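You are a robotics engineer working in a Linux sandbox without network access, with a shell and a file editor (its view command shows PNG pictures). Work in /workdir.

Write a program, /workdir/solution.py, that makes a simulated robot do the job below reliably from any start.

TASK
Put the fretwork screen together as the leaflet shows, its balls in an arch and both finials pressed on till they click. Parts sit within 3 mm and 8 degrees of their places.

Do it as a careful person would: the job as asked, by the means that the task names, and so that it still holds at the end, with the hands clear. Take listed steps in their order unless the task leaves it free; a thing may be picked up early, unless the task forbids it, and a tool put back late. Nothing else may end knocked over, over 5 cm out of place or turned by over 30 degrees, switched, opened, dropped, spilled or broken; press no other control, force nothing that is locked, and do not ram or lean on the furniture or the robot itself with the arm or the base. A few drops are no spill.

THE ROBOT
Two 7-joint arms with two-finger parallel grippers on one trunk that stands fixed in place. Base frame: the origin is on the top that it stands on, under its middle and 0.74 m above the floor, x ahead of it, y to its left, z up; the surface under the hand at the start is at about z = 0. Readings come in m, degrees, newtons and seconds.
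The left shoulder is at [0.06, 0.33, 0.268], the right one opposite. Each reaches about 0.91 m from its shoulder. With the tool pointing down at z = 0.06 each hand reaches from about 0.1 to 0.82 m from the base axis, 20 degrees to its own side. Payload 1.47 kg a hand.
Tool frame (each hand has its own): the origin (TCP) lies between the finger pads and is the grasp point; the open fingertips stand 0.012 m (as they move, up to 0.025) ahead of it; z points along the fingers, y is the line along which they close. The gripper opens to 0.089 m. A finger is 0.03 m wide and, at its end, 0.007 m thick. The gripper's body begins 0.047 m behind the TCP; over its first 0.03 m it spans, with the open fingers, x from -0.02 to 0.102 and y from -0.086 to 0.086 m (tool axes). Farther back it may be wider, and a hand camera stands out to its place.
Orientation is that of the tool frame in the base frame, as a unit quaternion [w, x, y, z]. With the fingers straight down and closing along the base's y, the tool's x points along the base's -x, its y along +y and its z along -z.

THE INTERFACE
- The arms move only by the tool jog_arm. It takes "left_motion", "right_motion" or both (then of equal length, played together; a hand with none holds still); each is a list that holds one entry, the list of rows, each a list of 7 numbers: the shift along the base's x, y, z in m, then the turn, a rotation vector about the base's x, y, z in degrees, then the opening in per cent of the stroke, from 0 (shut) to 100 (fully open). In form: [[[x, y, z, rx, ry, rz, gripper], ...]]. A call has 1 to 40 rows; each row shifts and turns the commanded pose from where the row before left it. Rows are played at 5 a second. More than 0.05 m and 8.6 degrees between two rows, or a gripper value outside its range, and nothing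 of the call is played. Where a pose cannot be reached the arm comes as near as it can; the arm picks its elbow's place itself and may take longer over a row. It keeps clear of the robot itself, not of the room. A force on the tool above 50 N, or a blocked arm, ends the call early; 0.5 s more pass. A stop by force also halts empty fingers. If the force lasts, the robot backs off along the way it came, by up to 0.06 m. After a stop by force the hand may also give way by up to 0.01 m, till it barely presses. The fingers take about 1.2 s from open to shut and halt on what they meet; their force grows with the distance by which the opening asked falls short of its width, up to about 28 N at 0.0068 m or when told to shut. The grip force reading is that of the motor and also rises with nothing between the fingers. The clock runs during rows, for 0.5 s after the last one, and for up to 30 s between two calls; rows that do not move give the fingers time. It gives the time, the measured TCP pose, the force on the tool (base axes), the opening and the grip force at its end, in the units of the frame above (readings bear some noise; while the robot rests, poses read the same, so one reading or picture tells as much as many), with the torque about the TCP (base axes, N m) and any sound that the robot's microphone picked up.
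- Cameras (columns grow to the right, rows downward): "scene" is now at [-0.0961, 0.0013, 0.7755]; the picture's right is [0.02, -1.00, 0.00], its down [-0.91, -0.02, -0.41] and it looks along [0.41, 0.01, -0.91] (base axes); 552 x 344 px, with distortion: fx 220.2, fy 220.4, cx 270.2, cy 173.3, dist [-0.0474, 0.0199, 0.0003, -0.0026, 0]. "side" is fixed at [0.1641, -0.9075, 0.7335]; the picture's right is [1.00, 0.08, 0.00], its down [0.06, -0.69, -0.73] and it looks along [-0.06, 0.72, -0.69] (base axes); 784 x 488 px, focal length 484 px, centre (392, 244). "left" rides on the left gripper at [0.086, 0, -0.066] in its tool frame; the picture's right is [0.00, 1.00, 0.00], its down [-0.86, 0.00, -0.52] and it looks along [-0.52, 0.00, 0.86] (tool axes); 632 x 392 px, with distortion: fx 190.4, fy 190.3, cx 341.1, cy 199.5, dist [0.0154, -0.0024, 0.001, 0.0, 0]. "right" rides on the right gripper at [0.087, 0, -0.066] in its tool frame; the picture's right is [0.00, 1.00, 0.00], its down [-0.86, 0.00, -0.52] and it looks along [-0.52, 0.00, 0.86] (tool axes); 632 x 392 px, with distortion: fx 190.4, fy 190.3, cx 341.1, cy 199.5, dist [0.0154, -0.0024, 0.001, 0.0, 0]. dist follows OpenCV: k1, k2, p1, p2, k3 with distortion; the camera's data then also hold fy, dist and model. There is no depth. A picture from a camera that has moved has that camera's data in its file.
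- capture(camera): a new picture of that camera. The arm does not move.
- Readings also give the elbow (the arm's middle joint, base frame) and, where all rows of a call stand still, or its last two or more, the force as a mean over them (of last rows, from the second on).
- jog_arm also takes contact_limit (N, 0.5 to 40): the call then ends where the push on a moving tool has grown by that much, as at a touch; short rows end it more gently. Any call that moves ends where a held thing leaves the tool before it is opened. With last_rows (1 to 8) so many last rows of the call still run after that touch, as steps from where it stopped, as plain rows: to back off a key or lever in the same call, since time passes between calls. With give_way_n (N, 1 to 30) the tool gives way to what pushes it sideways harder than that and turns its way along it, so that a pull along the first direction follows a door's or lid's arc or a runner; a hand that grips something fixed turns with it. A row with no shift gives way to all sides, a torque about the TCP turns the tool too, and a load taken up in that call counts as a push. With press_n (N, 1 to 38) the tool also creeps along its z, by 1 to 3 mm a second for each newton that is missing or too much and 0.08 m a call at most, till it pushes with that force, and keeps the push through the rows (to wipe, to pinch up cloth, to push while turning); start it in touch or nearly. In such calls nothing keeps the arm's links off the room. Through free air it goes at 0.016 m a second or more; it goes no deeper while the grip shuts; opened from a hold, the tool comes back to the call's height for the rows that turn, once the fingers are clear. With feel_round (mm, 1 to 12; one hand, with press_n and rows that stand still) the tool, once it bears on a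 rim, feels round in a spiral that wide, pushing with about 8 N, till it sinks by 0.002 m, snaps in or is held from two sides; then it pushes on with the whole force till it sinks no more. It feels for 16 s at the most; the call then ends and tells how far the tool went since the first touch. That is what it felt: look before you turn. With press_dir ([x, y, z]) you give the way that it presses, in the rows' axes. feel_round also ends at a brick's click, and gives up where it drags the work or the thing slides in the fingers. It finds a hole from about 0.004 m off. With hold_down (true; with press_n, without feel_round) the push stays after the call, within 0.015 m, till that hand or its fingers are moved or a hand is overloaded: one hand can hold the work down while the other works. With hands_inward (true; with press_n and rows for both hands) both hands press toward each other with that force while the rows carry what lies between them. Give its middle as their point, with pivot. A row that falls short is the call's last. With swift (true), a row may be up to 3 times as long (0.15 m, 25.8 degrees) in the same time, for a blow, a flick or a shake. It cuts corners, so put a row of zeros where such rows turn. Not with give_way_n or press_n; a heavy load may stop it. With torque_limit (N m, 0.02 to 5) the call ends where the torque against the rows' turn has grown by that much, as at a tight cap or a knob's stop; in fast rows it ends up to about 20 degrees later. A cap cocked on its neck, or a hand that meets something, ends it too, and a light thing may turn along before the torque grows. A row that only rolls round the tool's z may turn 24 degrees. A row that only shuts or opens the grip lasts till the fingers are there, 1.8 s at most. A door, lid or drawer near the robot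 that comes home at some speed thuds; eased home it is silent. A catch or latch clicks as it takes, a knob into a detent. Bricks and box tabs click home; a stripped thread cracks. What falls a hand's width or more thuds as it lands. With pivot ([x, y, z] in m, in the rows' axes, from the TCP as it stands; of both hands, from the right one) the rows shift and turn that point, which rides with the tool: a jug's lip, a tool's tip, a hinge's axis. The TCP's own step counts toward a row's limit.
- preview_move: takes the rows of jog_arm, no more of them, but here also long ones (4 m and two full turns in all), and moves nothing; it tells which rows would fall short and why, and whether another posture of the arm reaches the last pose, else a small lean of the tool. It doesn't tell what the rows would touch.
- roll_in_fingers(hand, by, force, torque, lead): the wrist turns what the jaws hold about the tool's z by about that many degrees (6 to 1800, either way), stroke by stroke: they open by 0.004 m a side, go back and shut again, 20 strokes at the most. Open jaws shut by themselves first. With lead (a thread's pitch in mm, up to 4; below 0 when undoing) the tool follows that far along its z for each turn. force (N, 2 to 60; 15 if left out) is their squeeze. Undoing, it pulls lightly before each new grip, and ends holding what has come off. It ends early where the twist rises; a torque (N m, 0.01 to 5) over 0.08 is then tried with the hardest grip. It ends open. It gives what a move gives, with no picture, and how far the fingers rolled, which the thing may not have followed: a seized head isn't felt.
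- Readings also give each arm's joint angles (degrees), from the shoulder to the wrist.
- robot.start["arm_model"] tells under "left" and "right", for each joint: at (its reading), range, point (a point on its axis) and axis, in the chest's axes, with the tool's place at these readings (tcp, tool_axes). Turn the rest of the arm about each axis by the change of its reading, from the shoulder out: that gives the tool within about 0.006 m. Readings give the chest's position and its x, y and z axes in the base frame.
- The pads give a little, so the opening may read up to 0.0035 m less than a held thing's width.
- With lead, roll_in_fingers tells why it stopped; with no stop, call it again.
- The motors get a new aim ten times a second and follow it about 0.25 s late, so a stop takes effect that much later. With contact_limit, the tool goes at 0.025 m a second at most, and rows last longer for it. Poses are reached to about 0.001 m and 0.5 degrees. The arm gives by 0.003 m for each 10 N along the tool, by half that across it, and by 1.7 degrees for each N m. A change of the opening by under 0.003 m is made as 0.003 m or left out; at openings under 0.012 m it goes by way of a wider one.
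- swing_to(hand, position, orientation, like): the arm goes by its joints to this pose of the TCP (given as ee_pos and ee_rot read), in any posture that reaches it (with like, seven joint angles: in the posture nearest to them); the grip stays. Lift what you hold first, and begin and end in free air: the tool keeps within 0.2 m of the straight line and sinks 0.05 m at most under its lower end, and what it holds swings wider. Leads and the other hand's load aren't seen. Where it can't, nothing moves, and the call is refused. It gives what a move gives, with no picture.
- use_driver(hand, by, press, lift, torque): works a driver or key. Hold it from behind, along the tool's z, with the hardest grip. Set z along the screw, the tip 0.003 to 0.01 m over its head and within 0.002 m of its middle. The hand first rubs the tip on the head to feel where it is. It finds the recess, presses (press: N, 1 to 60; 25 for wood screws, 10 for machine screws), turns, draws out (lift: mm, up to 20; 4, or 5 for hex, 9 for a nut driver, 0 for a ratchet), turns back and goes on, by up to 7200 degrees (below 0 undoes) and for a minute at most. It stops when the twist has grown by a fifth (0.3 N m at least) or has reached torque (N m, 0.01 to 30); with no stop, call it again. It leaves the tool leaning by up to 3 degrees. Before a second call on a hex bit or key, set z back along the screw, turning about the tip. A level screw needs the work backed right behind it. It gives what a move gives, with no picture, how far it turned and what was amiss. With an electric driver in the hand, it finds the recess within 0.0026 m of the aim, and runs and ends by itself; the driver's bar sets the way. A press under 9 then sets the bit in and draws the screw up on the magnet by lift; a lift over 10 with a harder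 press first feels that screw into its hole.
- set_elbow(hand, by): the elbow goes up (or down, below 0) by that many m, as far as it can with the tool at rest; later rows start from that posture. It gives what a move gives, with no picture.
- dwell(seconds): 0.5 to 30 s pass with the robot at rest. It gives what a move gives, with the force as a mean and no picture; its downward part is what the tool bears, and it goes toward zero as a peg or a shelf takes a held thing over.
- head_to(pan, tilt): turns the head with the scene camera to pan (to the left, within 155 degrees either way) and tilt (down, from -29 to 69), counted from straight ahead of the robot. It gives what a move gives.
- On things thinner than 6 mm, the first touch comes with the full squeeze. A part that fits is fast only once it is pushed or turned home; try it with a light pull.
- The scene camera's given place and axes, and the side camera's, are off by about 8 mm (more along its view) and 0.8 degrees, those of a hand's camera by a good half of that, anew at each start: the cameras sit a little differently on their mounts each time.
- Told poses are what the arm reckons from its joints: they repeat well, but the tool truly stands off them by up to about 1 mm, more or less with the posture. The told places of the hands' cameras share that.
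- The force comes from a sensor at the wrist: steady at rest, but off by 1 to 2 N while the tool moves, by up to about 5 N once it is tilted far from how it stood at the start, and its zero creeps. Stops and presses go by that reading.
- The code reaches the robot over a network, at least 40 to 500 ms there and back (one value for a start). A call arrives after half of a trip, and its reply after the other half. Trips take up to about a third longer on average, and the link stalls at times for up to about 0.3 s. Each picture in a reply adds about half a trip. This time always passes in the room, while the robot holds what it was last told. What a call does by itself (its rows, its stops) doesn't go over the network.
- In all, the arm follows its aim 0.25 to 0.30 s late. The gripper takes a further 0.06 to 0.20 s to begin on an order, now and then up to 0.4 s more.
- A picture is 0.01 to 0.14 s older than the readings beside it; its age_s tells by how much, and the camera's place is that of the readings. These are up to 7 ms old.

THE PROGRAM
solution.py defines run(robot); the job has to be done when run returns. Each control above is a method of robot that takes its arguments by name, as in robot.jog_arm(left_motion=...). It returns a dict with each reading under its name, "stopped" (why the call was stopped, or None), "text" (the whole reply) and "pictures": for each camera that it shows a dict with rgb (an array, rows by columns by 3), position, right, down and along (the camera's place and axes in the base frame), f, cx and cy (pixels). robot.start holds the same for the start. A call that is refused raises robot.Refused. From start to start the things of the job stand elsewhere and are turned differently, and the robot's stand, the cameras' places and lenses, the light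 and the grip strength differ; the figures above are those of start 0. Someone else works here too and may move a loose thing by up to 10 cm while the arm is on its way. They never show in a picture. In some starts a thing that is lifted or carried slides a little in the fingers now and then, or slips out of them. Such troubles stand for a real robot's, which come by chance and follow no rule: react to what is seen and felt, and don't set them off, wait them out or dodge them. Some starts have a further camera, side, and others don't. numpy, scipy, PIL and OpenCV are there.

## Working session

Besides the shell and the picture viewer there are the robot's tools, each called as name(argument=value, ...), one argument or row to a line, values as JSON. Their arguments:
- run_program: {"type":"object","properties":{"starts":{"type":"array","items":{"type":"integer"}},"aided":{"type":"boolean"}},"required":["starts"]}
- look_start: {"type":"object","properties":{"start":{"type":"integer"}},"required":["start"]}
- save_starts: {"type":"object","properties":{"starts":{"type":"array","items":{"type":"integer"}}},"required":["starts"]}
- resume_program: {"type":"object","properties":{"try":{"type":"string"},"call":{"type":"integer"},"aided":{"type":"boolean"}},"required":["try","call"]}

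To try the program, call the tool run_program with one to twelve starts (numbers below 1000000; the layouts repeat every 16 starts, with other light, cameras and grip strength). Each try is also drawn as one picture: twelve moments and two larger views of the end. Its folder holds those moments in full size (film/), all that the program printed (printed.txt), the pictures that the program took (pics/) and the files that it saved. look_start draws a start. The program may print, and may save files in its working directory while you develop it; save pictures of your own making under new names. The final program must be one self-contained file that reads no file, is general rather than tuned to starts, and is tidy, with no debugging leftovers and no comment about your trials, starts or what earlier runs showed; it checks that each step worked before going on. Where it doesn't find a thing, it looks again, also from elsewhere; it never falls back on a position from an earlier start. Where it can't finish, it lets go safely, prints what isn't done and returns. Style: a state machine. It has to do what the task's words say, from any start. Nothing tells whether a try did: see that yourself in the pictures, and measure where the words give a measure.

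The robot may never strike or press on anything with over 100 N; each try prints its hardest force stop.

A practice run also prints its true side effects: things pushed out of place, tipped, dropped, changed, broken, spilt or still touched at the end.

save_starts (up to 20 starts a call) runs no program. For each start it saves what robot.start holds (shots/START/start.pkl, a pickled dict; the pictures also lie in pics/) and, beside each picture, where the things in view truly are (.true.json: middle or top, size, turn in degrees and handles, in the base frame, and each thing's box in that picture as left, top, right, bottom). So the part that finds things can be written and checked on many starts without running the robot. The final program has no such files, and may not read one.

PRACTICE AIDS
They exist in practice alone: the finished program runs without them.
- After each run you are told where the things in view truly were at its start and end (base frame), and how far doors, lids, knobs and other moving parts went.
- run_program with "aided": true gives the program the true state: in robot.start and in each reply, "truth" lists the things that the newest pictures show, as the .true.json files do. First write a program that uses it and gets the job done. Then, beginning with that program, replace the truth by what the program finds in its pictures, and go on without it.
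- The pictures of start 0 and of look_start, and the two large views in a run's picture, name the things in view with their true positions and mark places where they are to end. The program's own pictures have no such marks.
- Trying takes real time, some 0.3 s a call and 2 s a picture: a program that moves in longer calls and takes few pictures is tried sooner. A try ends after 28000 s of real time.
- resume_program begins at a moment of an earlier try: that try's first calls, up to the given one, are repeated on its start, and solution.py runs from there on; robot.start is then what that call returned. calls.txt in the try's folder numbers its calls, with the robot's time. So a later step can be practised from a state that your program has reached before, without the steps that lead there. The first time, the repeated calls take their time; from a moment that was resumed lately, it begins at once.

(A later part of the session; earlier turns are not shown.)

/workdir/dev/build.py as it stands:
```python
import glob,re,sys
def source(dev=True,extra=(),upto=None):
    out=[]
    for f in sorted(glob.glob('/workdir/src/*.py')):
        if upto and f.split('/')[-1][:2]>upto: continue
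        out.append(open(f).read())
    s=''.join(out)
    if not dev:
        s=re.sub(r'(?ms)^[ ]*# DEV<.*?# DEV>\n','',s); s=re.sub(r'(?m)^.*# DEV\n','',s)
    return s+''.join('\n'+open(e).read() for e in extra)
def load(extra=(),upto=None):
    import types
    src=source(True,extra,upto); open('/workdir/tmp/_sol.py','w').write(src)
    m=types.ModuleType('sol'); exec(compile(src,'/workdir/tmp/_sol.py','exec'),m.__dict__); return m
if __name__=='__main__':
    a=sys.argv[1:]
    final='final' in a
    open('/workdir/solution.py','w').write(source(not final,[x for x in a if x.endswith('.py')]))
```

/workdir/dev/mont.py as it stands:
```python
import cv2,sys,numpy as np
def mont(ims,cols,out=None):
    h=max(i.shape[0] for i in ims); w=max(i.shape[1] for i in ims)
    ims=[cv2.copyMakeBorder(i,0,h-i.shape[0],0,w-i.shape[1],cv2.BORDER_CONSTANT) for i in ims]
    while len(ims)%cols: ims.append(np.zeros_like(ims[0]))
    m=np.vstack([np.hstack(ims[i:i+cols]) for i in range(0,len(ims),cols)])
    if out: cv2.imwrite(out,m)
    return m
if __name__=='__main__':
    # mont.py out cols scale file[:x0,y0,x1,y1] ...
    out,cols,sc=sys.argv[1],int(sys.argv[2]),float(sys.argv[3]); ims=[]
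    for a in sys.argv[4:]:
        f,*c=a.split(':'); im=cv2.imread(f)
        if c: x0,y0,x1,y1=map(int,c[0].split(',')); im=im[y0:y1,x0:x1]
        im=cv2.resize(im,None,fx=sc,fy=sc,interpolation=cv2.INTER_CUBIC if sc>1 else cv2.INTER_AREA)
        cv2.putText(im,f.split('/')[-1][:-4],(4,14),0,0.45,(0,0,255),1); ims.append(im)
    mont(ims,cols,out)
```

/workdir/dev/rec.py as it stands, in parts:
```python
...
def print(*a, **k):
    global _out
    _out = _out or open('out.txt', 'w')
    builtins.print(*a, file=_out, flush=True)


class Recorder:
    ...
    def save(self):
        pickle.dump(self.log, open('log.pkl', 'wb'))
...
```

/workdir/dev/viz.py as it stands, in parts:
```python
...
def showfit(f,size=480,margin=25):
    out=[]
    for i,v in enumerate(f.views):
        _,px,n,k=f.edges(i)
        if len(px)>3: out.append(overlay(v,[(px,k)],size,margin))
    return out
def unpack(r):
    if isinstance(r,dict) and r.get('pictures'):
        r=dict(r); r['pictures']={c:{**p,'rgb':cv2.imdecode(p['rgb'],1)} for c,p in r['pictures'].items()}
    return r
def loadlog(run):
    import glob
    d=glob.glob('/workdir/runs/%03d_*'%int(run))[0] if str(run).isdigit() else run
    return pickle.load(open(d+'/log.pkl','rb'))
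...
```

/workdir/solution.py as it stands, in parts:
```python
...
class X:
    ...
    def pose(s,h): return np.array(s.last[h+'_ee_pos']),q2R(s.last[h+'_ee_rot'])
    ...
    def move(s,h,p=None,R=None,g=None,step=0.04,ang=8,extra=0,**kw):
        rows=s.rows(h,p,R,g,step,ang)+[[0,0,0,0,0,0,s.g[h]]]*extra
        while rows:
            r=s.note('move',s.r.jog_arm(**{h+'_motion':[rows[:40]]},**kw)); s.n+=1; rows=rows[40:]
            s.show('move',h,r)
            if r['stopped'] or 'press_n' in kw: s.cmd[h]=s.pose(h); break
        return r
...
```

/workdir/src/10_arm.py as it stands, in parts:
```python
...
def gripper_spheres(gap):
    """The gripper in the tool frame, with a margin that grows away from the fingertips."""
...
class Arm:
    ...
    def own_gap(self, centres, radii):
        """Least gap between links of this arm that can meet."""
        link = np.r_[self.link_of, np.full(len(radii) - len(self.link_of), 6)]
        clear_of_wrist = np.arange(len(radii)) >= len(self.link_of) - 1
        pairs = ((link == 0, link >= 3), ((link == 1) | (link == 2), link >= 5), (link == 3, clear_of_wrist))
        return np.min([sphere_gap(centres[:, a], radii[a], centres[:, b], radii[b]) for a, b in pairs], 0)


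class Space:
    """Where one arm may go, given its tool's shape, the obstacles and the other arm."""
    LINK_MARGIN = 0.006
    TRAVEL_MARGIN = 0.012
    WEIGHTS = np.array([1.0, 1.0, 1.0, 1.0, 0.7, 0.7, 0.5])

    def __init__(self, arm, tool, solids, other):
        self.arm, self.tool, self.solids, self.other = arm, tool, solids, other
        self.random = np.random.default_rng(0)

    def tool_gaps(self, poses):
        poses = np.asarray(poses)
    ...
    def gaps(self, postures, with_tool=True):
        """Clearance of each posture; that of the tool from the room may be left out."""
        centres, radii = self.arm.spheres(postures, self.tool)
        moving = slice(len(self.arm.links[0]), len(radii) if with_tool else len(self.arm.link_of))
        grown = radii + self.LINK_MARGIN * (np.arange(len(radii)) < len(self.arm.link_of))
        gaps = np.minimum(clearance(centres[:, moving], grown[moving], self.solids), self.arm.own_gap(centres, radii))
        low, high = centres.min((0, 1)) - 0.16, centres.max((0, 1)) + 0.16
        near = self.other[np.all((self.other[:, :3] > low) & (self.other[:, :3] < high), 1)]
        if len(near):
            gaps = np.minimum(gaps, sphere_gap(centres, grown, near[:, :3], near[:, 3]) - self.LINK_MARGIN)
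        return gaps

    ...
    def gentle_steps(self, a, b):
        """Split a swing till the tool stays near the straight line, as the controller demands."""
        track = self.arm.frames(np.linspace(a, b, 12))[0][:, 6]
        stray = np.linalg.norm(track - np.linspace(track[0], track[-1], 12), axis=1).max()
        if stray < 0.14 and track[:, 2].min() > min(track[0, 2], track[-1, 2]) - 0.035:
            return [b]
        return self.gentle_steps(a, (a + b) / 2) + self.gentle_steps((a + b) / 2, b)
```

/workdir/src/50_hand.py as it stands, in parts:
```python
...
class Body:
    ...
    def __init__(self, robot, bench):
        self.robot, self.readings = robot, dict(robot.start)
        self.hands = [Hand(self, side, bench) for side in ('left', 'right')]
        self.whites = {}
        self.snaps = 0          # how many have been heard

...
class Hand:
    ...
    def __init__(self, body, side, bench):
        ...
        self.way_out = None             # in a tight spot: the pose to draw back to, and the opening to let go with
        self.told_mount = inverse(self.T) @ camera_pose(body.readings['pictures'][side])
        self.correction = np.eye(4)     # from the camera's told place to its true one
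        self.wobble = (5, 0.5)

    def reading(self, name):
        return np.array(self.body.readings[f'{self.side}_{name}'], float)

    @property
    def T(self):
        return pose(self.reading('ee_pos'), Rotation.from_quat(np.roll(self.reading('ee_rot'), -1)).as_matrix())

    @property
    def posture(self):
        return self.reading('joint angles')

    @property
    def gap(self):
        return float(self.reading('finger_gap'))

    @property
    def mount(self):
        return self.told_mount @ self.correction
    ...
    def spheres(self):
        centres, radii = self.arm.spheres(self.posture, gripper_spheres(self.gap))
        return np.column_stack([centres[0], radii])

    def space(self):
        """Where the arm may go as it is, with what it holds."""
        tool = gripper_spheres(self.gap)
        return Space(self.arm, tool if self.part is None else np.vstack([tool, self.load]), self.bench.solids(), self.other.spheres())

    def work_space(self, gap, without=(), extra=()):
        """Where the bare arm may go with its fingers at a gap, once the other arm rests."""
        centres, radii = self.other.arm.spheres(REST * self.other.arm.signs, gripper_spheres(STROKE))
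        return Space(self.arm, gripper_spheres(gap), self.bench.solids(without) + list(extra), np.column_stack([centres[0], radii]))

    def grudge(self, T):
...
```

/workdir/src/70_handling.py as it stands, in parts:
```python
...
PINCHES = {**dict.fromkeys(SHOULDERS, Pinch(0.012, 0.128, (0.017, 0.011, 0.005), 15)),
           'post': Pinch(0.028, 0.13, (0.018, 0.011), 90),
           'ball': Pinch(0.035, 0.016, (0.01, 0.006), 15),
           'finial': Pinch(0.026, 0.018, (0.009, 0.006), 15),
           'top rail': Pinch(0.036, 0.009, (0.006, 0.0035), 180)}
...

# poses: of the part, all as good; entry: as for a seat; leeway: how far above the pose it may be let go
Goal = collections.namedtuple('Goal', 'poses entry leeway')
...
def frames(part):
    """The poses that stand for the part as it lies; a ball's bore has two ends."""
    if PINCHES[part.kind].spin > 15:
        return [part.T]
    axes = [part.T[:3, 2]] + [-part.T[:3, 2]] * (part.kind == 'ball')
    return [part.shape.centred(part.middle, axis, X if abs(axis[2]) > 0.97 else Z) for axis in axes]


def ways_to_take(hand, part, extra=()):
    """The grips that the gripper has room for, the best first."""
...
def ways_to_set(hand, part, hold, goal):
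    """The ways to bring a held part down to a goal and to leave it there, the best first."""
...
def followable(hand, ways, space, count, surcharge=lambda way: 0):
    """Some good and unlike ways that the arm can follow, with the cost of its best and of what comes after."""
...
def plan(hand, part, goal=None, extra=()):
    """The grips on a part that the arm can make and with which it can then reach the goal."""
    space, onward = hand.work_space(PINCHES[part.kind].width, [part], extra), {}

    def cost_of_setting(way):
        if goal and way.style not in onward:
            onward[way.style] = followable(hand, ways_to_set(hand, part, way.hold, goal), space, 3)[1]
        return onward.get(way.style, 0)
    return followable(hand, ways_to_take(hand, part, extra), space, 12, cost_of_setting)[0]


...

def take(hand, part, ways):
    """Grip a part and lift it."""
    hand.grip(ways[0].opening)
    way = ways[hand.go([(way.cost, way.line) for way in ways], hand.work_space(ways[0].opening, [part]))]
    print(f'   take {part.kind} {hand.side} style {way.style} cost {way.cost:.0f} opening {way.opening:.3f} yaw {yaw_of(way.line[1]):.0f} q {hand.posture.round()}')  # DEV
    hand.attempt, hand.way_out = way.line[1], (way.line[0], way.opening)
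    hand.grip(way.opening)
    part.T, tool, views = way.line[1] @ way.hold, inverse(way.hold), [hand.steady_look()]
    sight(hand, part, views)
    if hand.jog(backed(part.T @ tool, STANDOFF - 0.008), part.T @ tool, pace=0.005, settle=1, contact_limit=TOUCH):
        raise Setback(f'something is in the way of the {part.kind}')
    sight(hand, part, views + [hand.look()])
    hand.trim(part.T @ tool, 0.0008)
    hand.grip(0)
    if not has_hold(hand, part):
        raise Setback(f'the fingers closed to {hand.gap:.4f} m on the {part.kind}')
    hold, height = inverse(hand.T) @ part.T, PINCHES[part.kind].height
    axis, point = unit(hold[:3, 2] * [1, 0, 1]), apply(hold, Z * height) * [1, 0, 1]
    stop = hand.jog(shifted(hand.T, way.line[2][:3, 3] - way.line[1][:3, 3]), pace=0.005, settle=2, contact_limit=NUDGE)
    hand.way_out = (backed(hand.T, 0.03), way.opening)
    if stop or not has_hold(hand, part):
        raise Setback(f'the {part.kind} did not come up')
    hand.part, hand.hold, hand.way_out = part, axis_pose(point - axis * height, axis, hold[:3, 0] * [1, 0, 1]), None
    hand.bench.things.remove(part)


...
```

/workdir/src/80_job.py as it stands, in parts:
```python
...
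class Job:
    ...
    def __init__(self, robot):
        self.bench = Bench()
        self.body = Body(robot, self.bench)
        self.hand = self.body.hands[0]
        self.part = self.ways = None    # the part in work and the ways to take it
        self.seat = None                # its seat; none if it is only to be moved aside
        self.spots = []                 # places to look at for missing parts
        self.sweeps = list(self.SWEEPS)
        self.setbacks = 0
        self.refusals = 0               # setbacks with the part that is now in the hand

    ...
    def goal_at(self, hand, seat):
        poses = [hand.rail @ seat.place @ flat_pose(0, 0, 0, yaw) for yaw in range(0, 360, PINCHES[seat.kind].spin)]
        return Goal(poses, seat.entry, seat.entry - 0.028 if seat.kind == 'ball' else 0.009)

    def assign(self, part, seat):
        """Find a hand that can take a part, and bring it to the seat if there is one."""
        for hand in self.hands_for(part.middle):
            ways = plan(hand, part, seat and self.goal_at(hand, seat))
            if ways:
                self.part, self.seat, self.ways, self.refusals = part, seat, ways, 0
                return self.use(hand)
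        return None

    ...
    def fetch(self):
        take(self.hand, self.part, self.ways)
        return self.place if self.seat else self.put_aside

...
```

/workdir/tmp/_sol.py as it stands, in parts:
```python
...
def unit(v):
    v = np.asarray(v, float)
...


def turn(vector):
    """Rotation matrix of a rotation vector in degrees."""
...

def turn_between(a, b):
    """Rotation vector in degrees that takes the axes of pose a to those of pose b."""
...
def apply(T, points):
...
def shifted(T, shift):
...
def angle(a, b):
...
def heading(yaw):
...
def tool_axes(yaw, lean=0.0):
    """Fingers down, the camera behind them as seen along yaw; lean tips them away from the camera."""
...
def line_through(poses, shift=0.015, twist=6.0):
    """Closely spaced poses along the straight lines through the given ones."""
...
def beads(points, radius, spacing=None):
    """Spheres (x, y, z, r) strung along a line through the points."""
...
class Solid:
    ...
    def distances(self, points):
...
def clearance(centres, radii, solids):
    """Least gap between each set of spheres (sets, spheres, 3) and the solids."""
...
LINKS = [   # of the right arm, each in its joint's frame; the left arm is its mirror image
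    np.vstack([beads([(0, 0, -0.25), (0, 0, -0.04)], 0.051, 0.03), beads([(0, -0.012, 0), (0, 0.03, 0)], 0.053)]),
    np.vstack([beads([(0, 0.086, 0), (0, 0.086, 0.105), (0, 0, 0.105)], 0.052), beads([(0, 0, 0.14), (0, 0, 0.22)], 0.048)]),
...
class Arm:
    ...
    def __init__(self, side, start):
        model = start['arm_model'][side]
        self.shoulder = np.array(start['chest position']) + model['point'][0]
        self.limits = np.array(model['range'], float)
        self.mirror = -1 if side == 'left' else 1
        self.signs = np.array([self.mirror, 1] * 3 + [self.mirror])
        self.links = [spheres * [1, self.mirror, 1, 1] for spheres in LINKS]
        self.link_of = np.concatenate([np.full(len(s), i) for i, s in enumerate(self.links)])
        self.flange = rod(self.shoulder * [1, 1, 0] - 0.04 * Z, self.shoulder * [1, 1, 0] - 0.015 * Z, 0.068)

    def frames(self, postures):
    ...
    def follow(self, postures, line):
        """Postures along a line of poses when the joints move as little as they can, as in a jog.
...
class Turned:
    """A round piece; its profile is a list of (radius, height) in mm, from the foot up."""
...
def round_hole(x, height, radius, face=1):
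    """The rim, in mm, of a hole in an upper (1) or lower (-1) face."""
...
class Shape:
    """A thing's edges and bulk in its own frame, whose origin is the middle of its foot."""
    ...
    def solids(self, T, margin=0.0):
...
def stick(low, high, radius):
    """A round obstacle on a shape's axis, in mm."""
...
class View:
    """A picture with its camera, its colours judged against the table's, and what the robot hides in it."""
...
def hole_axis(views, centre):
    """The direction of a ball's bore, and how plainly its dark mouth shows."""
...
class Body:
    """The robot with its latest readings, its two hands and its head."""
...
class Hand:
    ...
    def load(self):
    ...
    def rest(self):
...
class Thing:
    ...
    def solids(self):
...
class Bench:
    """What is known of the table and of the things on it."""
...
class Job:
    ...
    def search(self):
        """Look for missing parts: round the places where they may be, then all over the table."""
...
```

```bash
cd /workdir; python3 - <<'E'
import re
def sub(f,a,b,n=1):
    s=open(f).read(); assert s.count(a)>=1,(f,a); assert n!=1 or s.count(a)==1,(f,a,s.count(a)); open(f,'w').write(s.replace(a,b))
f='src/10_arm.py'
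sub(f,'''    """Where one arm may go, given its tool's shape, the obstacles and the other arm."""''',
'''    """Where one arm may go, given its tool's shape, the obstacles and the other arm.

    bend: the side to which the wrist has to stay bent, since a swing with a load cannot take it across."""''')
sub(f,'''    def __init__(self, arm, tool, solids, other):
        self.arm, self.tool, self.solids, self.other = arm, tool, solids, other
''','''    def __init__(self, arm, tool, solids, other, bend):
        self.arm, self.tool, self.solids, self.other, self.bend = arm, tool, solids, other, bend
''')
sub(f,'''        gaps = np.minimum(clearance(centres[:, moving], grown[moving], self.solids), self.arm.own_gap(centres, radii))
''','''        gaps = np.minimum(clearance(centres[:, moving], grown[moving], self.solids), self.arm.own_gap(centres, radii) - self.LINK_MARGIN)
        if self.bend:
            gaps = np.minimum(gaps, 0.002 * (self.bend * np.atleast_2d(postures)[:, 5] - 22))
''')
sub(f,'''        """Split a swing till the tool stays near the straight line, as the controller demands."""
        track = self.arm.frames(np.linspace(a, b, 12))[0][:, 6]
        stray = np.linalg.norm(track - np.linspace(track[0], track[-1], 12), axis=1).max()
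        if stray < 0.14 and track[:, 2].min() > min(track[0, 2], track[-1, 2]) - 0.035:
''','''        """Split a swing till the tool stays near the straight line and a load turns little, as the controller demands."""
        track, axes = (frames[:, 6] for frames in self.arm.frames(np.linspace(a, b, 12)))
        stray = np.linalg.norm(track - np.linspace(track[0], track[-1], 12), axis=1).max()
        twist = np.linalg.norm(turn_between(axes[:-1], axes[1:]), axis=1).sum() if self.bend else 0
        if stray < 0.14 and twist < 120 and track[:, 2].min() > min(track[0, 2], track[-1, 2]) - 0.035:
''')
f='src/50_hand.py'
sub(f,'''    @property
    def other(self):''','''    @property
    def bend(self):
        """The side to which the wrist has to stay bent; an empty hand is free."""
        return 0 if self.part is None else np.sign(self.posture[5])

    @property
    def other(self):''')
sub(f,'''        return Space(self.arm, tool if self.part is None else np.vstack([tool, self.load]), self.bench.solids(), self.other.spheres())

    def work_space(self, gap, without=(), extra=()):''','''        tool = tool if self.part is None else np.vstack([tool, self.load])
        return Space(self.arm, tool, self.bench.solids(), self.other.spheres(), self.bend)

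    def work_space(self, gap, without=(), extra=(), bend=0):''')
sub(f,'''        return Space(self.arm, gripper_spheres(gap), self.bench.solids(without) + list(extra), np.column_stack([centres[0], radii]))''',
'''        return Space(self.arm, gripper_spheres(gap), self.bench.solids(without) + list(extra),
                     np.column_stack([centres[0], radii]), bend or self.bend)''')
f='src/70_handling.py'
sub(f,'''    """The grips on a part that the arm can make and with which it can then reach the goal."""
    space, onward = hand.work_space(PINCHES[part.kind].width, [part], extra), {}

    def cost_of_setting(way):
        if goal and way.style not in onward:
            onward[way.style] = followable(hand, ways_to_set(hand, part, way.hold, goal), space, 3)[1]
        return onward.get(way.style, 0)
    return followable(hand, ways_to_take(hand, part, extra), space, 12, cost_of_setting)[0]
''','''    """The grips on a part that the arm can make and with which it can then reach the goal, or None."""
    grips = ways_to_take(hand, part, extra)
    for bend in (1, -1):
        space, onward = hand.work_space(PINCHES[part.kind].width, [part], extra, bend), {}

        def cost_of_setting(way):
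            if goal and way.style not in onward:
                onward[way.style] = followable(hand, ways_to_set(hand, part, way.hold, goal), space, 3)[1]
            return onward.get(way.style, 0)
        ways = followable(hand, grips, space, 12, cost_of_setting)[0]
        if ways:
            return Plan(ways, bend)
    return None
''')
sub(f,'''# poses: of the part, all as good;''','''# ways: to take a part; bend: of the wrist till the part is let go
Plan = collections.namedtuple('Plan', 'ways bend')

# poses: of the part, all as good;''')
sub(f,'''def take(hand, part, ways):
    """Grip a part and lift it."""
''','''def take(hand, part, ways, bend):
    """Grip a part and lift it."""
''')
sub(f,'hand.work_space(ways[0].opening, [part]))]','hand.work_space(ways[0].opening, [part], bend=bend))]')
f='src/80_job.py'
sub(f,"self.part = self.ways = None    # the part in work and the ways to take it","self.part = self.plan = None    # the part in work and the plan to take it")
sub(f,'''            ways = plan(hand, part, seat and self.goal_at(hand, seat))
            if ways:
                self.part, self.seat, self.ways, self.refusals = part, seat, ways, 0
''','''            self.plan = plan(hand, part, seat and self.goal_at(hand, seat))
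            if self.plan:
                self.part, self.seat, self.refusals = part, seat, 0
''')
sub(f,"take(self.hand, self.part, self.ways)","take(self.hand, self.part, *self.plan)")
E
cat > dev/sub.py <<'E'
def sub(f,a,b):
    f=f if '/' in f else __import__('glob').glob('/workdir/src/%s*'%f)[0]
    s=open(f).read(); assert s.count(a)==1,(f,a[:70],s.count(a)); open(f,'w').write(s.replace(a,b))
def between(f,a,z,b):
    """replace from a up to (not including) z"""
    f=f if '/' in f else __import__('glob').glob('/workdir/src/%s*'%f)[0]
    s=open(f).read(); assert s.count(a)==1,(f,a[:70],s.count(a)); i=s.index(a); j=s.index(z,i+len(a)) if z else len(s); open(f,'w').write(s[:i]+b+s[j:])
E
grep -n "preview" -r dev/e*.py | head -5; grep -B6 -A3 "robot's body" runs/019_start8/out.txt | cut -c1-260 | head -40; grep -h "robot's body" runs/019_start8/calls.txt | head -3 | cut -c1-300
```

```text
dev/e1.py:8:    r=robot.preview_move(left_motion=[[[-0.3,0,-0.2,0,0,0,100],[0,0.2,0,0,0,0,100]]]); print(r)
```

```bash
cd /workdir; python3 - <<'E'
import sys; sys.path.insert(0,'dev')
from viz import *
import glob
for d in sorted(glob.glob('runs/0*'),key=str):
    try: log=loadlog('/workdir/'+d)
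    except Exception: continue
    for i,x in enumerate(log):
        if len(x)==3 and isinstance(x[2],dict) and "body" in str(x[2].get('text','')):
            t=x[2]['text']; j=t.index('body'); print(d,i,t[max(0,j-200):j+120].replace('\n',' ')); break
E
head -c 1200 runs/001_start0/printed.txt
```

```text
runs/019_start0 773 gles: [21.8, -51.1, 37.3, 175.1, 174.7, 21.8, -112.7] right_elbow: [-0.1389, -0.3749, 0.4849] right hand out of reach, approached as far as the arm can: row 19 (row 19: the arm would meet the robot's body; short by 0.005 m and 0.0 degrees) right joints allow a turn about the tool's z of: [290.0, 0.0] chest position: [0
runs/019_start3 134 joint angles: [57.7, -35.3, -16.4, 153.8, 169.5, -60.5, 48.5] left_elbow: [0.004, 0.446, 0.5361] left hand out of reach, approached as far as the arm can: row 5 (row 5: the arm would meet the robot's body; short by 0.006 m and 0.0 degrees) right_ee_pos: [0.0224, -0.3224, 1.0503] right_ee_rot: [0.091, 0.481, -0.051, 0.8
runs/019_start8 589  angles: [-80.9, -36.4, 111.5, 152.9, -141.6, -54.3, 140.5] right_elbow: [0.078, -0.135, 0.493] right hand out of reach, approached as far as the arm can: row 3 (row 3: the arm would meet the robot's body; short by 0.005 m and 0.0 degrees) right joints allow a turn about the tool's z of: [0.0, -60.0] chest position: [-head: cannot open 'runs/001_start0/printed.txt' for reading: No such file or directory
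```

```bash
cd /workdir; cat > dev/e9.py <<'E'


def run(robot):
    import pickle
    bench = Bench(); body = Body(robot, bench); rng = np.random.default_rng(1); out = []
    for hand in body.hands:
        hand.move(shifted(hand.T, Z * max(0.33 - hand.T[2, 3], 0.01)))
    body.hands[0].rest()
    hand = body.hands[1]
    for k in range(10):
        # a posture near the column from which to preview
        while True:
            az = rng.uniform(-100, 110); col = hand.arm.shoulder * [1, 1, 0]
            T = pose(col + 0.24 * heading(az) + 0.3 * Z, tool_axes(rng.uniform(0, 360), 0))
            try:
                hand.go([(0, [T])]); break
            except Setback:
                pass
        for j in range(40):
            T0 = hand.T
            az2 = az + rng.uniform(-25, 25); z = rng.uniform(0.01, 0.1)
            R = turn(rng.normal(0, 14, 3) * [1, 1, 2]) @ T0[:3, :3]
            A = pose(col + 0.22 * heading(az2) + z * Z, R)
            B = shifted(A, -0.156 * heading(az2))
            rows = [np.r_[A[:3, 3] - T0[:3, 3], turn_between(T0, A)]] + [np.r_[(B - A)[:3, 3] / 39, 0, 0, 0]] * 39
            r = robot.preview_move(right_motion=[[[*map(float, x), 50.0] for x in rows]])
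            out.append((hand.posture, T0, A, B, r['text']))
    pickle.dump(out, open('probe.pkl', 'wb'))
E
python3 - <<'E'
import sys; sys.path.insert(0,'/workdir/dev'); import build
open('/workdir/solution.py','w').write(build.source(False,['/workdir/dev/e9.py']))
E
```

```text
(no output)
```

run_program(
  starts=[0],
  aided=true,
)

```text
start 0: the program ran to its end; ended at 155 s after 417 calls; force stops 0; side effects: none; picture: runs/021_start0/film.png
truly, at the start (base frame, m): low spindle middle [0.205, 0.377, 0.086], turned -82.0 degrees; maple ball middle [0.11, -0.024, 0.016], turned -161.0 degrees; middle spindle middle [0.189, 0.496, 0.086], turned -82.0 degrees; maple ball middle [0.128, -0.219, 0.016], turned -135.0 degrees; high spindle middle [0.213, 0.317, 0.086], turned -82.0 degrees; maple ball middle [0.219, -0.42, 0.028], turned -123.0 degrees; middle spindle middle [0.197, 0.436, 0.086], turned -82.0 degrees; maple ball middle [0.36, -0.559, 0.017], turned -100.0 degrees; low spindle middle [0.276, 0.416, 0.086], turned -82.0 degrees; maple ball middle [0.132, -0.528, 0.016], turned 92.0 degrees; end post middle [0.266, 0.491, 0.095], turned -82.0 degrees; end post middle [0.285, 0.342, 0.095], turned -82.0 degrees; top rail middle [0.327, -0.015, 0.009], turned 85.0 degrees; acorn finial middle [0.242, -0.533, 0.012], turned 28.0 degrees; acorn finial middle [0.323, -0.312, 0.012], turned 139.0 degrees; leaflet middle [0.484, -0.329, 0.133], turned -89.0 degrees
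truly, at the end (base frame, m): low spindle middle [0.205, 0.377, 0.086], turned -82.0 degrees; maple ball middle [0.11, -0.024, 0.016], turned -161.0 degrees; middle spindle middle [0.189, 0.496, 0.086], turned -82.0 degrees; maple ball middle [0.128, -0.219, 0.016], turned -135.0 degrees; high spindle middle [0.213, 0.317, 0.086], turned -82.0 degrees; maple ball middle [0.219, -0.42, 0.028], turned -123.0 degrees; middle spindle middle [0.197, 0.436, 0.086], turned -82.0 degrees; maple ball middle [0.36, -0.559, 0.017], turned -100.0 degrees; low spindle middle [0.276, 0.416, 0.086], turned -82.0 degrees; maple ball middle [0.132, -0.528, 0.016], turned 92.0 degrees; end post middle [0.266, 0.491, 0.095], turned -82.0 degrees; end post middle [0.285, 0.342, 0.095], turned -82.0 degrees; top rail middle [0.327, -0.015, 0.009], turned 85.0 degrees; acorn finial middle [0.242, -0.533, 0.012], turned 28.0 degrees; acorn finial middle [0.323, -0.312, 0.012], turned 139.0 degrees; bottom rail middle [0.19, 0.0, 0.013], turned -90.0 degrees
```

```bash
cd /workdir; cat > tmp/probe.py <<'E'
import sys; sys.path.insert(0,'/workdir/dev')
from viz import *
import re
S=build.load(); out=pickle.load(open('runs/021_start0/probe.pkl','rb'))
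print(out[0][4][:500]); 
start=unpack(loadlog('/workdir/runs/019_start0')[0][2]); arm=S.Arm('right',start); col=arm.shoulder*[1,1,0]
tool=S.gripper_spheres(.044); rows=[]
for q,T0,A,B,text in out:
    m=re.search(r"row (\d+): the arm would meet the robot's body; short by ([\d.]+)",text)
    if not m or int(m.group(1))<3: continue
    k=int(m.group(1)); T=S.between(A,B,(k-1)/39-float(m.group(2))/.156)
    p=arm.follow(q,S.line_through([T0,A,T]))[0][-1]
    if np.isnan(p).any(): continue
    c,r=arm.spheres(p,tool); link=np.r_[arm.link_of,np.full(len(tool),6)]
    own=arm.own_gap(c,r)[0]; c=c[0]; mv=link>=3
    rad=np.linalg.norm((c-col)[:,:2],axis=1)-r; fl=arm.flange.distances(c)-r
    i=np.flatnonzero(mv)[np.argmin(fl[mv])]; j=np.flatnonzero(mv)[np.argmin(rad[mv])]
    mast=S.clearance(c[None,mv],r[mv],S.MAST)[0]
    rows.append((own,fl[i],c[i,2],np.degrees(np.arctan2(*(c[i]-col)[1::-1])),rad[j],c[j,2],np.degrees(np.arctan2(*(c[j]-col)[1::-1])),j-len(arm.link_of),T[2,3],mast,np.linalg.norm((T[:3,3]-col)[:2])))
rows=np.array(rows); print(len(rows),len(out)); np.save('tmp/probe.npy',rows)
print('own flange z az | rad z az idx | tcpz mast tcprad')
for r in rows[np.argsort(-rows[:,0])][::max(1,len(rows)//45)]: print((r*[1e3,1e3,1e3,1,1e3,1e3,1,1,1e3,1e3,1e3]).round().astype(int))
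E
python3 tmp/probe.py
```

```text
right hand would fall short: row 17, 18, 19, 20, 21, 22, 23, 24, 25, 26, 27, 28, 29, 30, 31, 32, 33, 34, 35, 36, 37, 38, 39, 40 (row 17: the arm would meet the robot's body; short by 0.006 m and 0.0 degrees; no clear posture reaches the last pose from here)
182 400
own flange z az | rad z az idx | tcpz mast tcprad
[ 61 104  52 -74  73 540  38 -23  60  40 192]
[ 51  87  32 -69 -20 561  47 -23  46  40 182]
[ 44  88  32 -56  93 529  51 -23  40  40 172]
[ 39  28  18  -8  68 502 -60 -19  24  40 127]
[ 36  42  25 -22  17 516 -74 -19  39  40 136]
[ 33  29  35 -11 -26 544 -96 -22  42  40 116]
[ 31 112  51 -65   7 529  45 -21  71  40 187]
[ 30  49  48  -7  41 519  98 -21  60  40 135]
[ 29  51  75  59 -29 534  56 -20  78  40 118]
[  27   39   46  -71   -9  519 -157  -19   54   40  126]
[ 26  54  72 106   6 393 145 -13  84  40 122]
[ 26  54  82 -25  15 525 158 -21  88  40 108]
[ 24  15  22 -70  75  22 -70  15  18  40 113]
[ 23  55  28 -43  51 546  55 -23  40  40 143]
[  22   11   16  -82   35  510 -110  -19   21   40  110]
[ 21  53  80  68 -32 531 138 -19  86  40 115]
[ 19  49  25 -30 -26 520 143 -21  41  40 145]
[  18   38   30 -122  -20  515  -78  -19   42   40  130]
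[ 18  51  68  77 -35 479  97 -17  79  40 123]
[  15   81   67 -101  -29  534   69  -21   89   40  156]
[  14  103   99 -125   33  417  150  -16   60   19  204]
[  13  123  130 -113   74  278 -130   -7   52   17  215]
[ 11  81  62 -15  59 333 -33  -7  84  40 156]
[ 10  53  35 -80 -24 433  25 -16  51  40 143]
[ 10 103 153 -89  -2 381 -38 -13  76  40 179]
[  9  81 137  41  11 410 -60 -15  57  40 161]
[   8   49   16 -110   -6  448  178  -17   18   40  150]
[  7  99 127 -69  -6 525  86 -21  65  40 200]
[   7   67   59 -105   16  381  141  -14   77  -20  144]
[   5   73   52  -89  -18  528 -120  -19   81   40  146]
[   4    3   13  -79   56  125 -108   37   22   40   89]
[   2   51   65 -115   28  378  163  -14   78   40  109]
[  1  49  98  66 -10 400 121 -14  98  40 139]
[   1   98   86 -131   19  416  156  -16   43   38  200]
[ -2 108 165   3  31 331 -19  -7  99  40 188]
[  -4   39   -1  -47  -45  448 -176  -17   18   40  131]
[ -5  40  24  -2 -25 367  32 -13  48  40 117]
[  -7   72  131 -107  -37  394  -16  -14   81   40  146]
[ -9  79 108 -39  27 533  40 -22  29  40 208]
[-13  95 100  43 -30 529  99 -22  17  40 212]
[-16  63  90  12  39 327  53 -12  45  40 160]
[-19  54  50 -35 -24 447 -98 -17  24  40 154]
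[-24  72  -9 120  33 321 149 -12  12  40 164]
[-34  53   8  60  29 316 123 -12  22  40 144]
[-36  35   0  79   9 324 112 -12  19  40 124]
[-42 107 115 103  28 306 150 -12  28  11 208]
```

```bash
cd /workdir; grep -n flange src/*.py; python3 - <<'E'
import sys; sys.path.insert(0,'dev')
from sub import *
sub('10','''    np.vstack([beads([(0, 0, -0.25), (0, 0, -0.04)], 0.051, 0.03), beads([(0, -0.012, 0), (0, 0.03, 0)], 0.053)]),''',
'''    np.vstack([(0, 0, -0.283, 0.08), beads([(0, 0, -0.25), (0, 0, -0.04)], 0.051, 0.03), beads([(0, -0.012, 0), (0, 0.03, 0)], 0.053)]),''')
sub('10','''        self.flange = rod(self.shoulder * [1, 1, 0] - 0.04 * Z, self.shoulder * [1, 1, 0] - 0.015 * Z, 0.068)
''','')
E
cat > tmp/balls2.py <<'E'
import sys; sys.path.insert(0,'/workdir/dev')
from viz import *
S=build.load()
D=pickle.load(open('tmp/balls.pkl','rb')); ims=[]
for o in D:
    v=S.View.__new__(S.View); v.__dict__=o['view']; sh=S.SHAPES[o['kind']]
    piv=S.apply(o['prior'],S.Z*S.PINCHES[o['kind']].height); res=[]
    for spread in ((.7,1,.7),(2,.5,2)):
        best=None
        for tip in (0,20,-20,40,-40,60,-60,85):
            if o['kind']=='finial' and abs(tip)>20: continue
            T=S.pose(piv,S.turn(S.Y*tip))@S.shifted(o['prior'],-piv)
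            f=S.Fit(sh,T,[v],spread+(4,8,4),.005,pivot=piv)
            if tip==0: q0=f.quality
            if best is None or f.quality>best[0].quality+.05*(best[1]==0): best=(f,tip)
        f=best[0]; res.append('%3d q%.2f/%.2f err %s'%(best[1],q0,f.quality,(1000*(S.apply(f.T,sh.middle)-o['true'])).round(1)))
    ax=(o['tool']@f.T)[:3,2]; ha=S.hole_axis([v],S.apply(f.T,sh.middle))
    print(o['run'][-2:],o['call'],o['kind'][:3],'prior err',(1000*(S.apply(o['prior'],sh.middle)-o['true'])).round(1),'|',' | '.join(res),'tilt',round(S.angle(ax,S.Z)),o['tilt'])
    ims+=showfit(f,200,8)
cv2.imwrite('tmp/o.png',mont(ims,8))
E
python3 tmp/balls2.py
```

```text
src/10_arm.py:61:        self.flange = rod(self.shoulder * [1, 1, 0] - 0.04 * Z, self.shoulder * [1, 1, 0] - 0.015 * Z, 0.068)
t0 78 bal prior err [ 0.8 -1.5 -1.3] |   0 q0.82/0.82 err [ 1.6  0.4 -1. ] |   0 q0.70/0.70 err [ 1.7 -0.1 -1.3] tilt 2 0
t0 500 bal prior err [-1.1 -1.4 -0.6] |   0 q0.37/0.37 err [-0.7 -1.5 -0.2] |   0 q0.43/0.43 err [-0.3 -1.3  0.6] tilt 3 2
t0 508 bal prior err [4.7 0.  0.5] |   0 q0.41/0.41 err [ 3.4  0.1 -0.9] |   0 q0.63/0.63 err [ 3.3  0.5 -3.1] tilt 5 62
t0 516 bal prior err [ 4.3  1.4 -2.6] |  85 q0.60/0.75 err [ 3.7  1.1 -2.6] |  40 q0.59/0.75 err [ 3.1  1.1 -2.1] tilt 132 134
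t0 519 bal prior err [ 4.1  1.2 -2.5] |   0 q0.65/0.65 err [ 3.7  0.8 -2.8] |   0 q0.65/0.65 err [ 3.6  0.9 -2.8] tilt 64 124
t0 546 bal prior err [ 1.7  0.  -1.4] |   0 q0.72/0.72 err [ 1.4  0.7 -1.6] |   0 q0.68/0.68 err [ 1.7  0.5 -2.3] tilt 1 178
t0 563 bal prior err [ 2.2 -0.9 -2.4] |  60 q0.69/0.77 err [ 2.3  0.5 -2.3] |   0 q0.66/0.66 err [ 2.2  0.2 -2.4] tilt 1 0
t8 79 fin prior err [-0.5 -0.   1.9] |   0 q0.39/0.39 err [-1.2  0.7  1.5] |   0 q0.42/0.42 err [-0.4  0.3 -0.3] tilt 95 96
t8 82 fin prior err [-1.5  1.3  1.4] |   0 q0.49/0.49 err [-1.4  1.3  1.5] |   0 q0.50/0.50 err [-1.4  1.3  1.5] tilt 89 88
t8 421 bal prior err [ 2.8 -0.2 -0.4] |   0 q0.27/0.27 err [ 2.2  0.5 -1.1] |   0 q0.40/0.40 err [ 3.2  0.2 -2.9] tilt 1 179
t8 424 bal prior err [ 1.7  0.7 -2.6] |   0 q0.35/0.35 err [ 1.8  0.7 -2.5] |   0 q0.48/0.48 err [ 3.5  0.7 -2.9] tilt 3 172
t8 473 bal prior err [ 3.9 -0.6 -1.6] |   0 q0.64/0.64 err [ 3.3 -0.8 -2.1] |   0 q0.67/0.67 err [ 2.7 -0.8 -1.7] tilt 1 0
t8 498 bal prior err [1.2 0.8 1.1] |   0 q0.52/0.52 err [0.  0.7 0.2] |   0 q0.54/0.54 err [ 1.5  0.6 -2.2] tilt 1 0
t8 528 bal prior err [-0.9  1.4 -0.5] | -20 q0.35/0.41 err [0.3 1.5 0.3] |   0 q0.52/0.52 err [ 1.3  1.5 -0.6] tilt 2 0
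t8 551 bal prior err [-1.7  0.6  1.3] |   0 q0.35/0.35 err [-2.   1.   0.7] |   0 q0.54/0.54 err [ 1.   0.8 -1.2] tilt 2 1
14 220 bal prior err [ 0.  -0.2 -0.7] |   0 q0.75/0.75 err [ 0.8  0.9 -0.2] |   0 q0.71/0.71 err [ 1.6  0.5 -0.7] tilt 1 0
14 223 bal prior err [ 0.5  0.  -1. ] |   0 q0.75/0.75 err [ 1.   0.9 -1.2] |   0 q0.77/0.77 err [ 1.7  0.7 -1.7] tilt 0 1
14 241 bal prior err [ 1.4  1.  -1.3] |   0 q0.75/0.75 err [ 1.9  1.4 -1.5] |   0 q0.77/0.77 err [ 2.7  1.3 -2.2] tilt 1 0
14 244 bal prior err [ 1.   0.5 -0.7] |  60 q0.71/0.82 err [ 1.2  1.2 -0.6] |  60 q0.73/0.82 err [ 1.4  1.1 -0.7] tilt 63 1
14 262 bal prior err [-0.7  0.2 -0.2] |   0 q0.74/0.74 err [-0.2  0.3  0.1] |   0 q0.73/0.73 err [ 0.6  0.4 -0.4] tilt 1 0
14 265 bal prior err [-0.6 -0.5  0.5] |   0 q0.73/0.73 err [-0.2  1.3  0.3] | -20 q0.58/0.66 err [ 1.1  0.6 -0.5] tilt 1 1
14 283 bal prior err [-0.4 -0.  -1.2] |   0 q0.56/0.56 err [ 0.2  0.9 -1. ] |   0 q0.58/0.58 err [ 1.1  0.6 -1.8] tilt 2 0
14 287 bal prior err [ 0.5  1.6 -0.3] |   0 q0.55/0.55 err [1.3 2.3 0. ] |   0 q0.60/0.60 err [-0.1  1.8  2.4] tilt 5 2
14 306 bal prior err [ 3.4 -0.1 -0.8] |  40 q0.75/0.88 err [ 2.9  0.5 -1.9] |  40 q0.74/0.85 err [ 3.6  0.3 -2.8] tilt 46 0
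14 309 bal prior err [ 2.   1.1 -1.6] |   0 q0.65/0.65 err [ 2.5  1.3 -1.3] |   0 q0.64/0.64 err [ 2.9  1.2 -1.6] tilt 2 3
14 352 fin prior err [-2.3  0.3  0.5] |   0 q0.68/0.68 err [-1.5  1.   1.3] |   0 q0.70/0.70 err [-1.6  0.7  1.4] tilt 98 96
14 357 fin prior err [-0.1  0.6  2.3] |   0 q0.79/0.79 err [-0.6  0.3  1.7] |   0 q0.80/0.80 err [-0.6  0.3  1.6] tilt 2 2
14 397 fin prior err [2.1 0.7 0. ] |   0 q0.58/0.58 err [ 1.1  1.  -0.6] |   0 q0.62/0.62 err [-0.1  1.1  0.4] tilt 95 96
14 400 fin prior err [ 0.2 -0.5  1.5] |  20 q0.62/0.68 err [-0.3  0.4  1.5] |   0 q0.62/0.62 err [-0.8  0.   1.9] tilt 3 2
```

View /workdir/tmp/o.png

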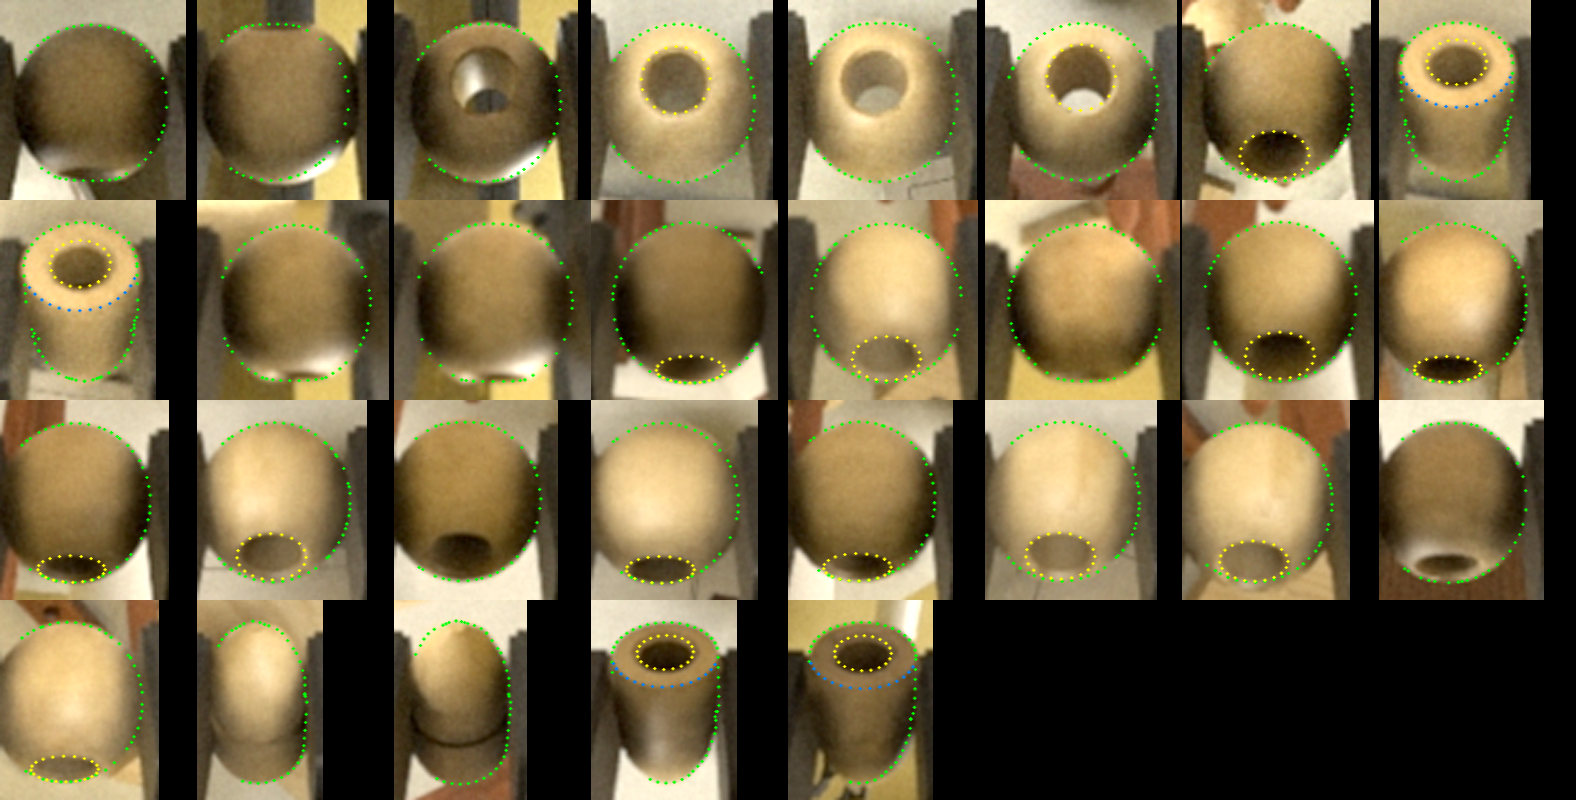

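```bash
cd /workdir; cat > tmp/balls3.py <<'E'
import sys; sys.path.insert(0,'/workdir/dev')
from viz import *
S=build.load()
D=[o for o in pickle.load(open('tmp/balls.pkl','rb')) if o['kind']=='ball' and min(o['tilt'],180-o['tilt'])<9]
for o in D:
    v=S.View.__new__(S.View); v.__dict__=o['view']; o['v']=v
def shape(R,k,hole=7):
    t=np.arcsin(16*k/R)
    return S.Shape('pale',[S.Turned([(R*np.cos(a),16+R*np.sin(a)/k) for a in np.linspace(-t,t,13)])],[S.round_hole(0,32,hole),S.round_hole(0,0,hole,-1)],[S.stick(16,16,17.5)])
for R,k in ((17.5,1),(17.5,.95),(17.5,.9),(17.5,.85),(17.5,.8),(17.8,1),(17.8,.9)):
    sh=shape(R,k); errs=[]; qs=[]
    for o in D:
        T=S.shifted(o['prior'],o['true']-S.apply(o['prior'],sh.middle))
        f=S.Fit(sh,T,[o['v']],(4,2,4,2,2,2),.003); e=S.apply(f.T,sh.middle)-o['true']; errs.append(1000*e@S.unit(o['true']-o['v'].eye)); qs.append(f.quality)
    print(R,k,'range err mean %.1f sd %.1f q %.3f'%(np.mean(errs),np.std(errs),np.mean(qs)),np.round(errs).astype(int))
print([round(S.angle(o['true']-o['v'].eye,o['prior'][:3,2])) for o in D])
sh=shape(17.5,.9); ims=[]
for o in [D[i] for i in (0,1,3,7,11,17)]:
    T=S.shifted(o['prior'],o['true']-S.apply(o['prior'],sh.middle)); ims+=showfit(S.Fit(sh,T,[o['v']],(4,2,4,2,2,2),.003),400,6)
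cv2.imwrite('tmp/o.png',mont(ims,3))
E
python3 tmp/balls3.py; python3 -c "
import json,glob
d=json.load(open(glob.glob('/workdir/shots/0/pics/*scene.true.json')[0])); d=d if isinstance(d,list) else d.get('things',d)
print([x for x in d if 'ball' in x['name']][:2])"
```

```text
17.5 1 range err mean -2.8 sd 1.1 q 0.658 [-2 -4 -2 -2 -5 -5 -3 -3 -2 -2 -2 -3 -4 -1 -2 -2 -2 -4 -4 -3]
17.5 0.95 range err mean -0.6 sd 1.2 q 0.631 [ 1 -1 -3  0 -2 -4  0 -1  0  0  1 -1 -1  1  1  1  0  0 -1 -1]
17.5 0.9 range err mean 1.7 sd 1.7 q 0.598 [ 3  1 -2  2  0 -2  3  1  2  2  1  2  2  4  4  5  3  2  2  0]
17.5 0.85 range err mean 3.8 sd 2.2 q 0.542 [ 5  3 -2  3  2  0  5  4  3  4  3  2  5  7  6  8  6  4  5  2]
17.5 0.8 range err mean 5.3 sd 2.6 q 0.493 [ 6  5 -1  4  3  2  7  6  5  4  4  8  7  2 10  9  8  6  8  4]
17.8 1 range err mean -1.3 sd 1.2 q 0.656 [-1 -3 -1  0 -3 -5 -1 -1 -1  0 -1 -1 -2  0 -1  0  0 -2 -2 -2]
17.8 0.9 range err mean 3.4 sd 1.9 q 0.591 [ 5  3  0  3  1 -1  5  3  3  4  2  4  4  6  5  7  5  3  4  1]
[107, 76, 164, 135, 103, 97, 119, 132, 105, 133, 117, 118, 133, 134, 117, 119, 133, 133, 117, 119]
[{'name': 'maple ball', 'centre': [0.11, -0.024, 0.016], 'size': [0.035, 0.035, 0.032], 'yaw': -161.0, 'tilt': 0, 'foot_top_z': [0.0, 0.032], 'box': [274, 199, 284, 209]}, {'name': 'maple ball', 'centre': [0.128, -0.219, 0.016], 'size': [0.035, 0.035, 0.032], 'yaw': -135.0, 'tilt': 0, 'foot_top_z': [0.0, 0.032], 'box': [328, 195, 338, 206]}]
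```

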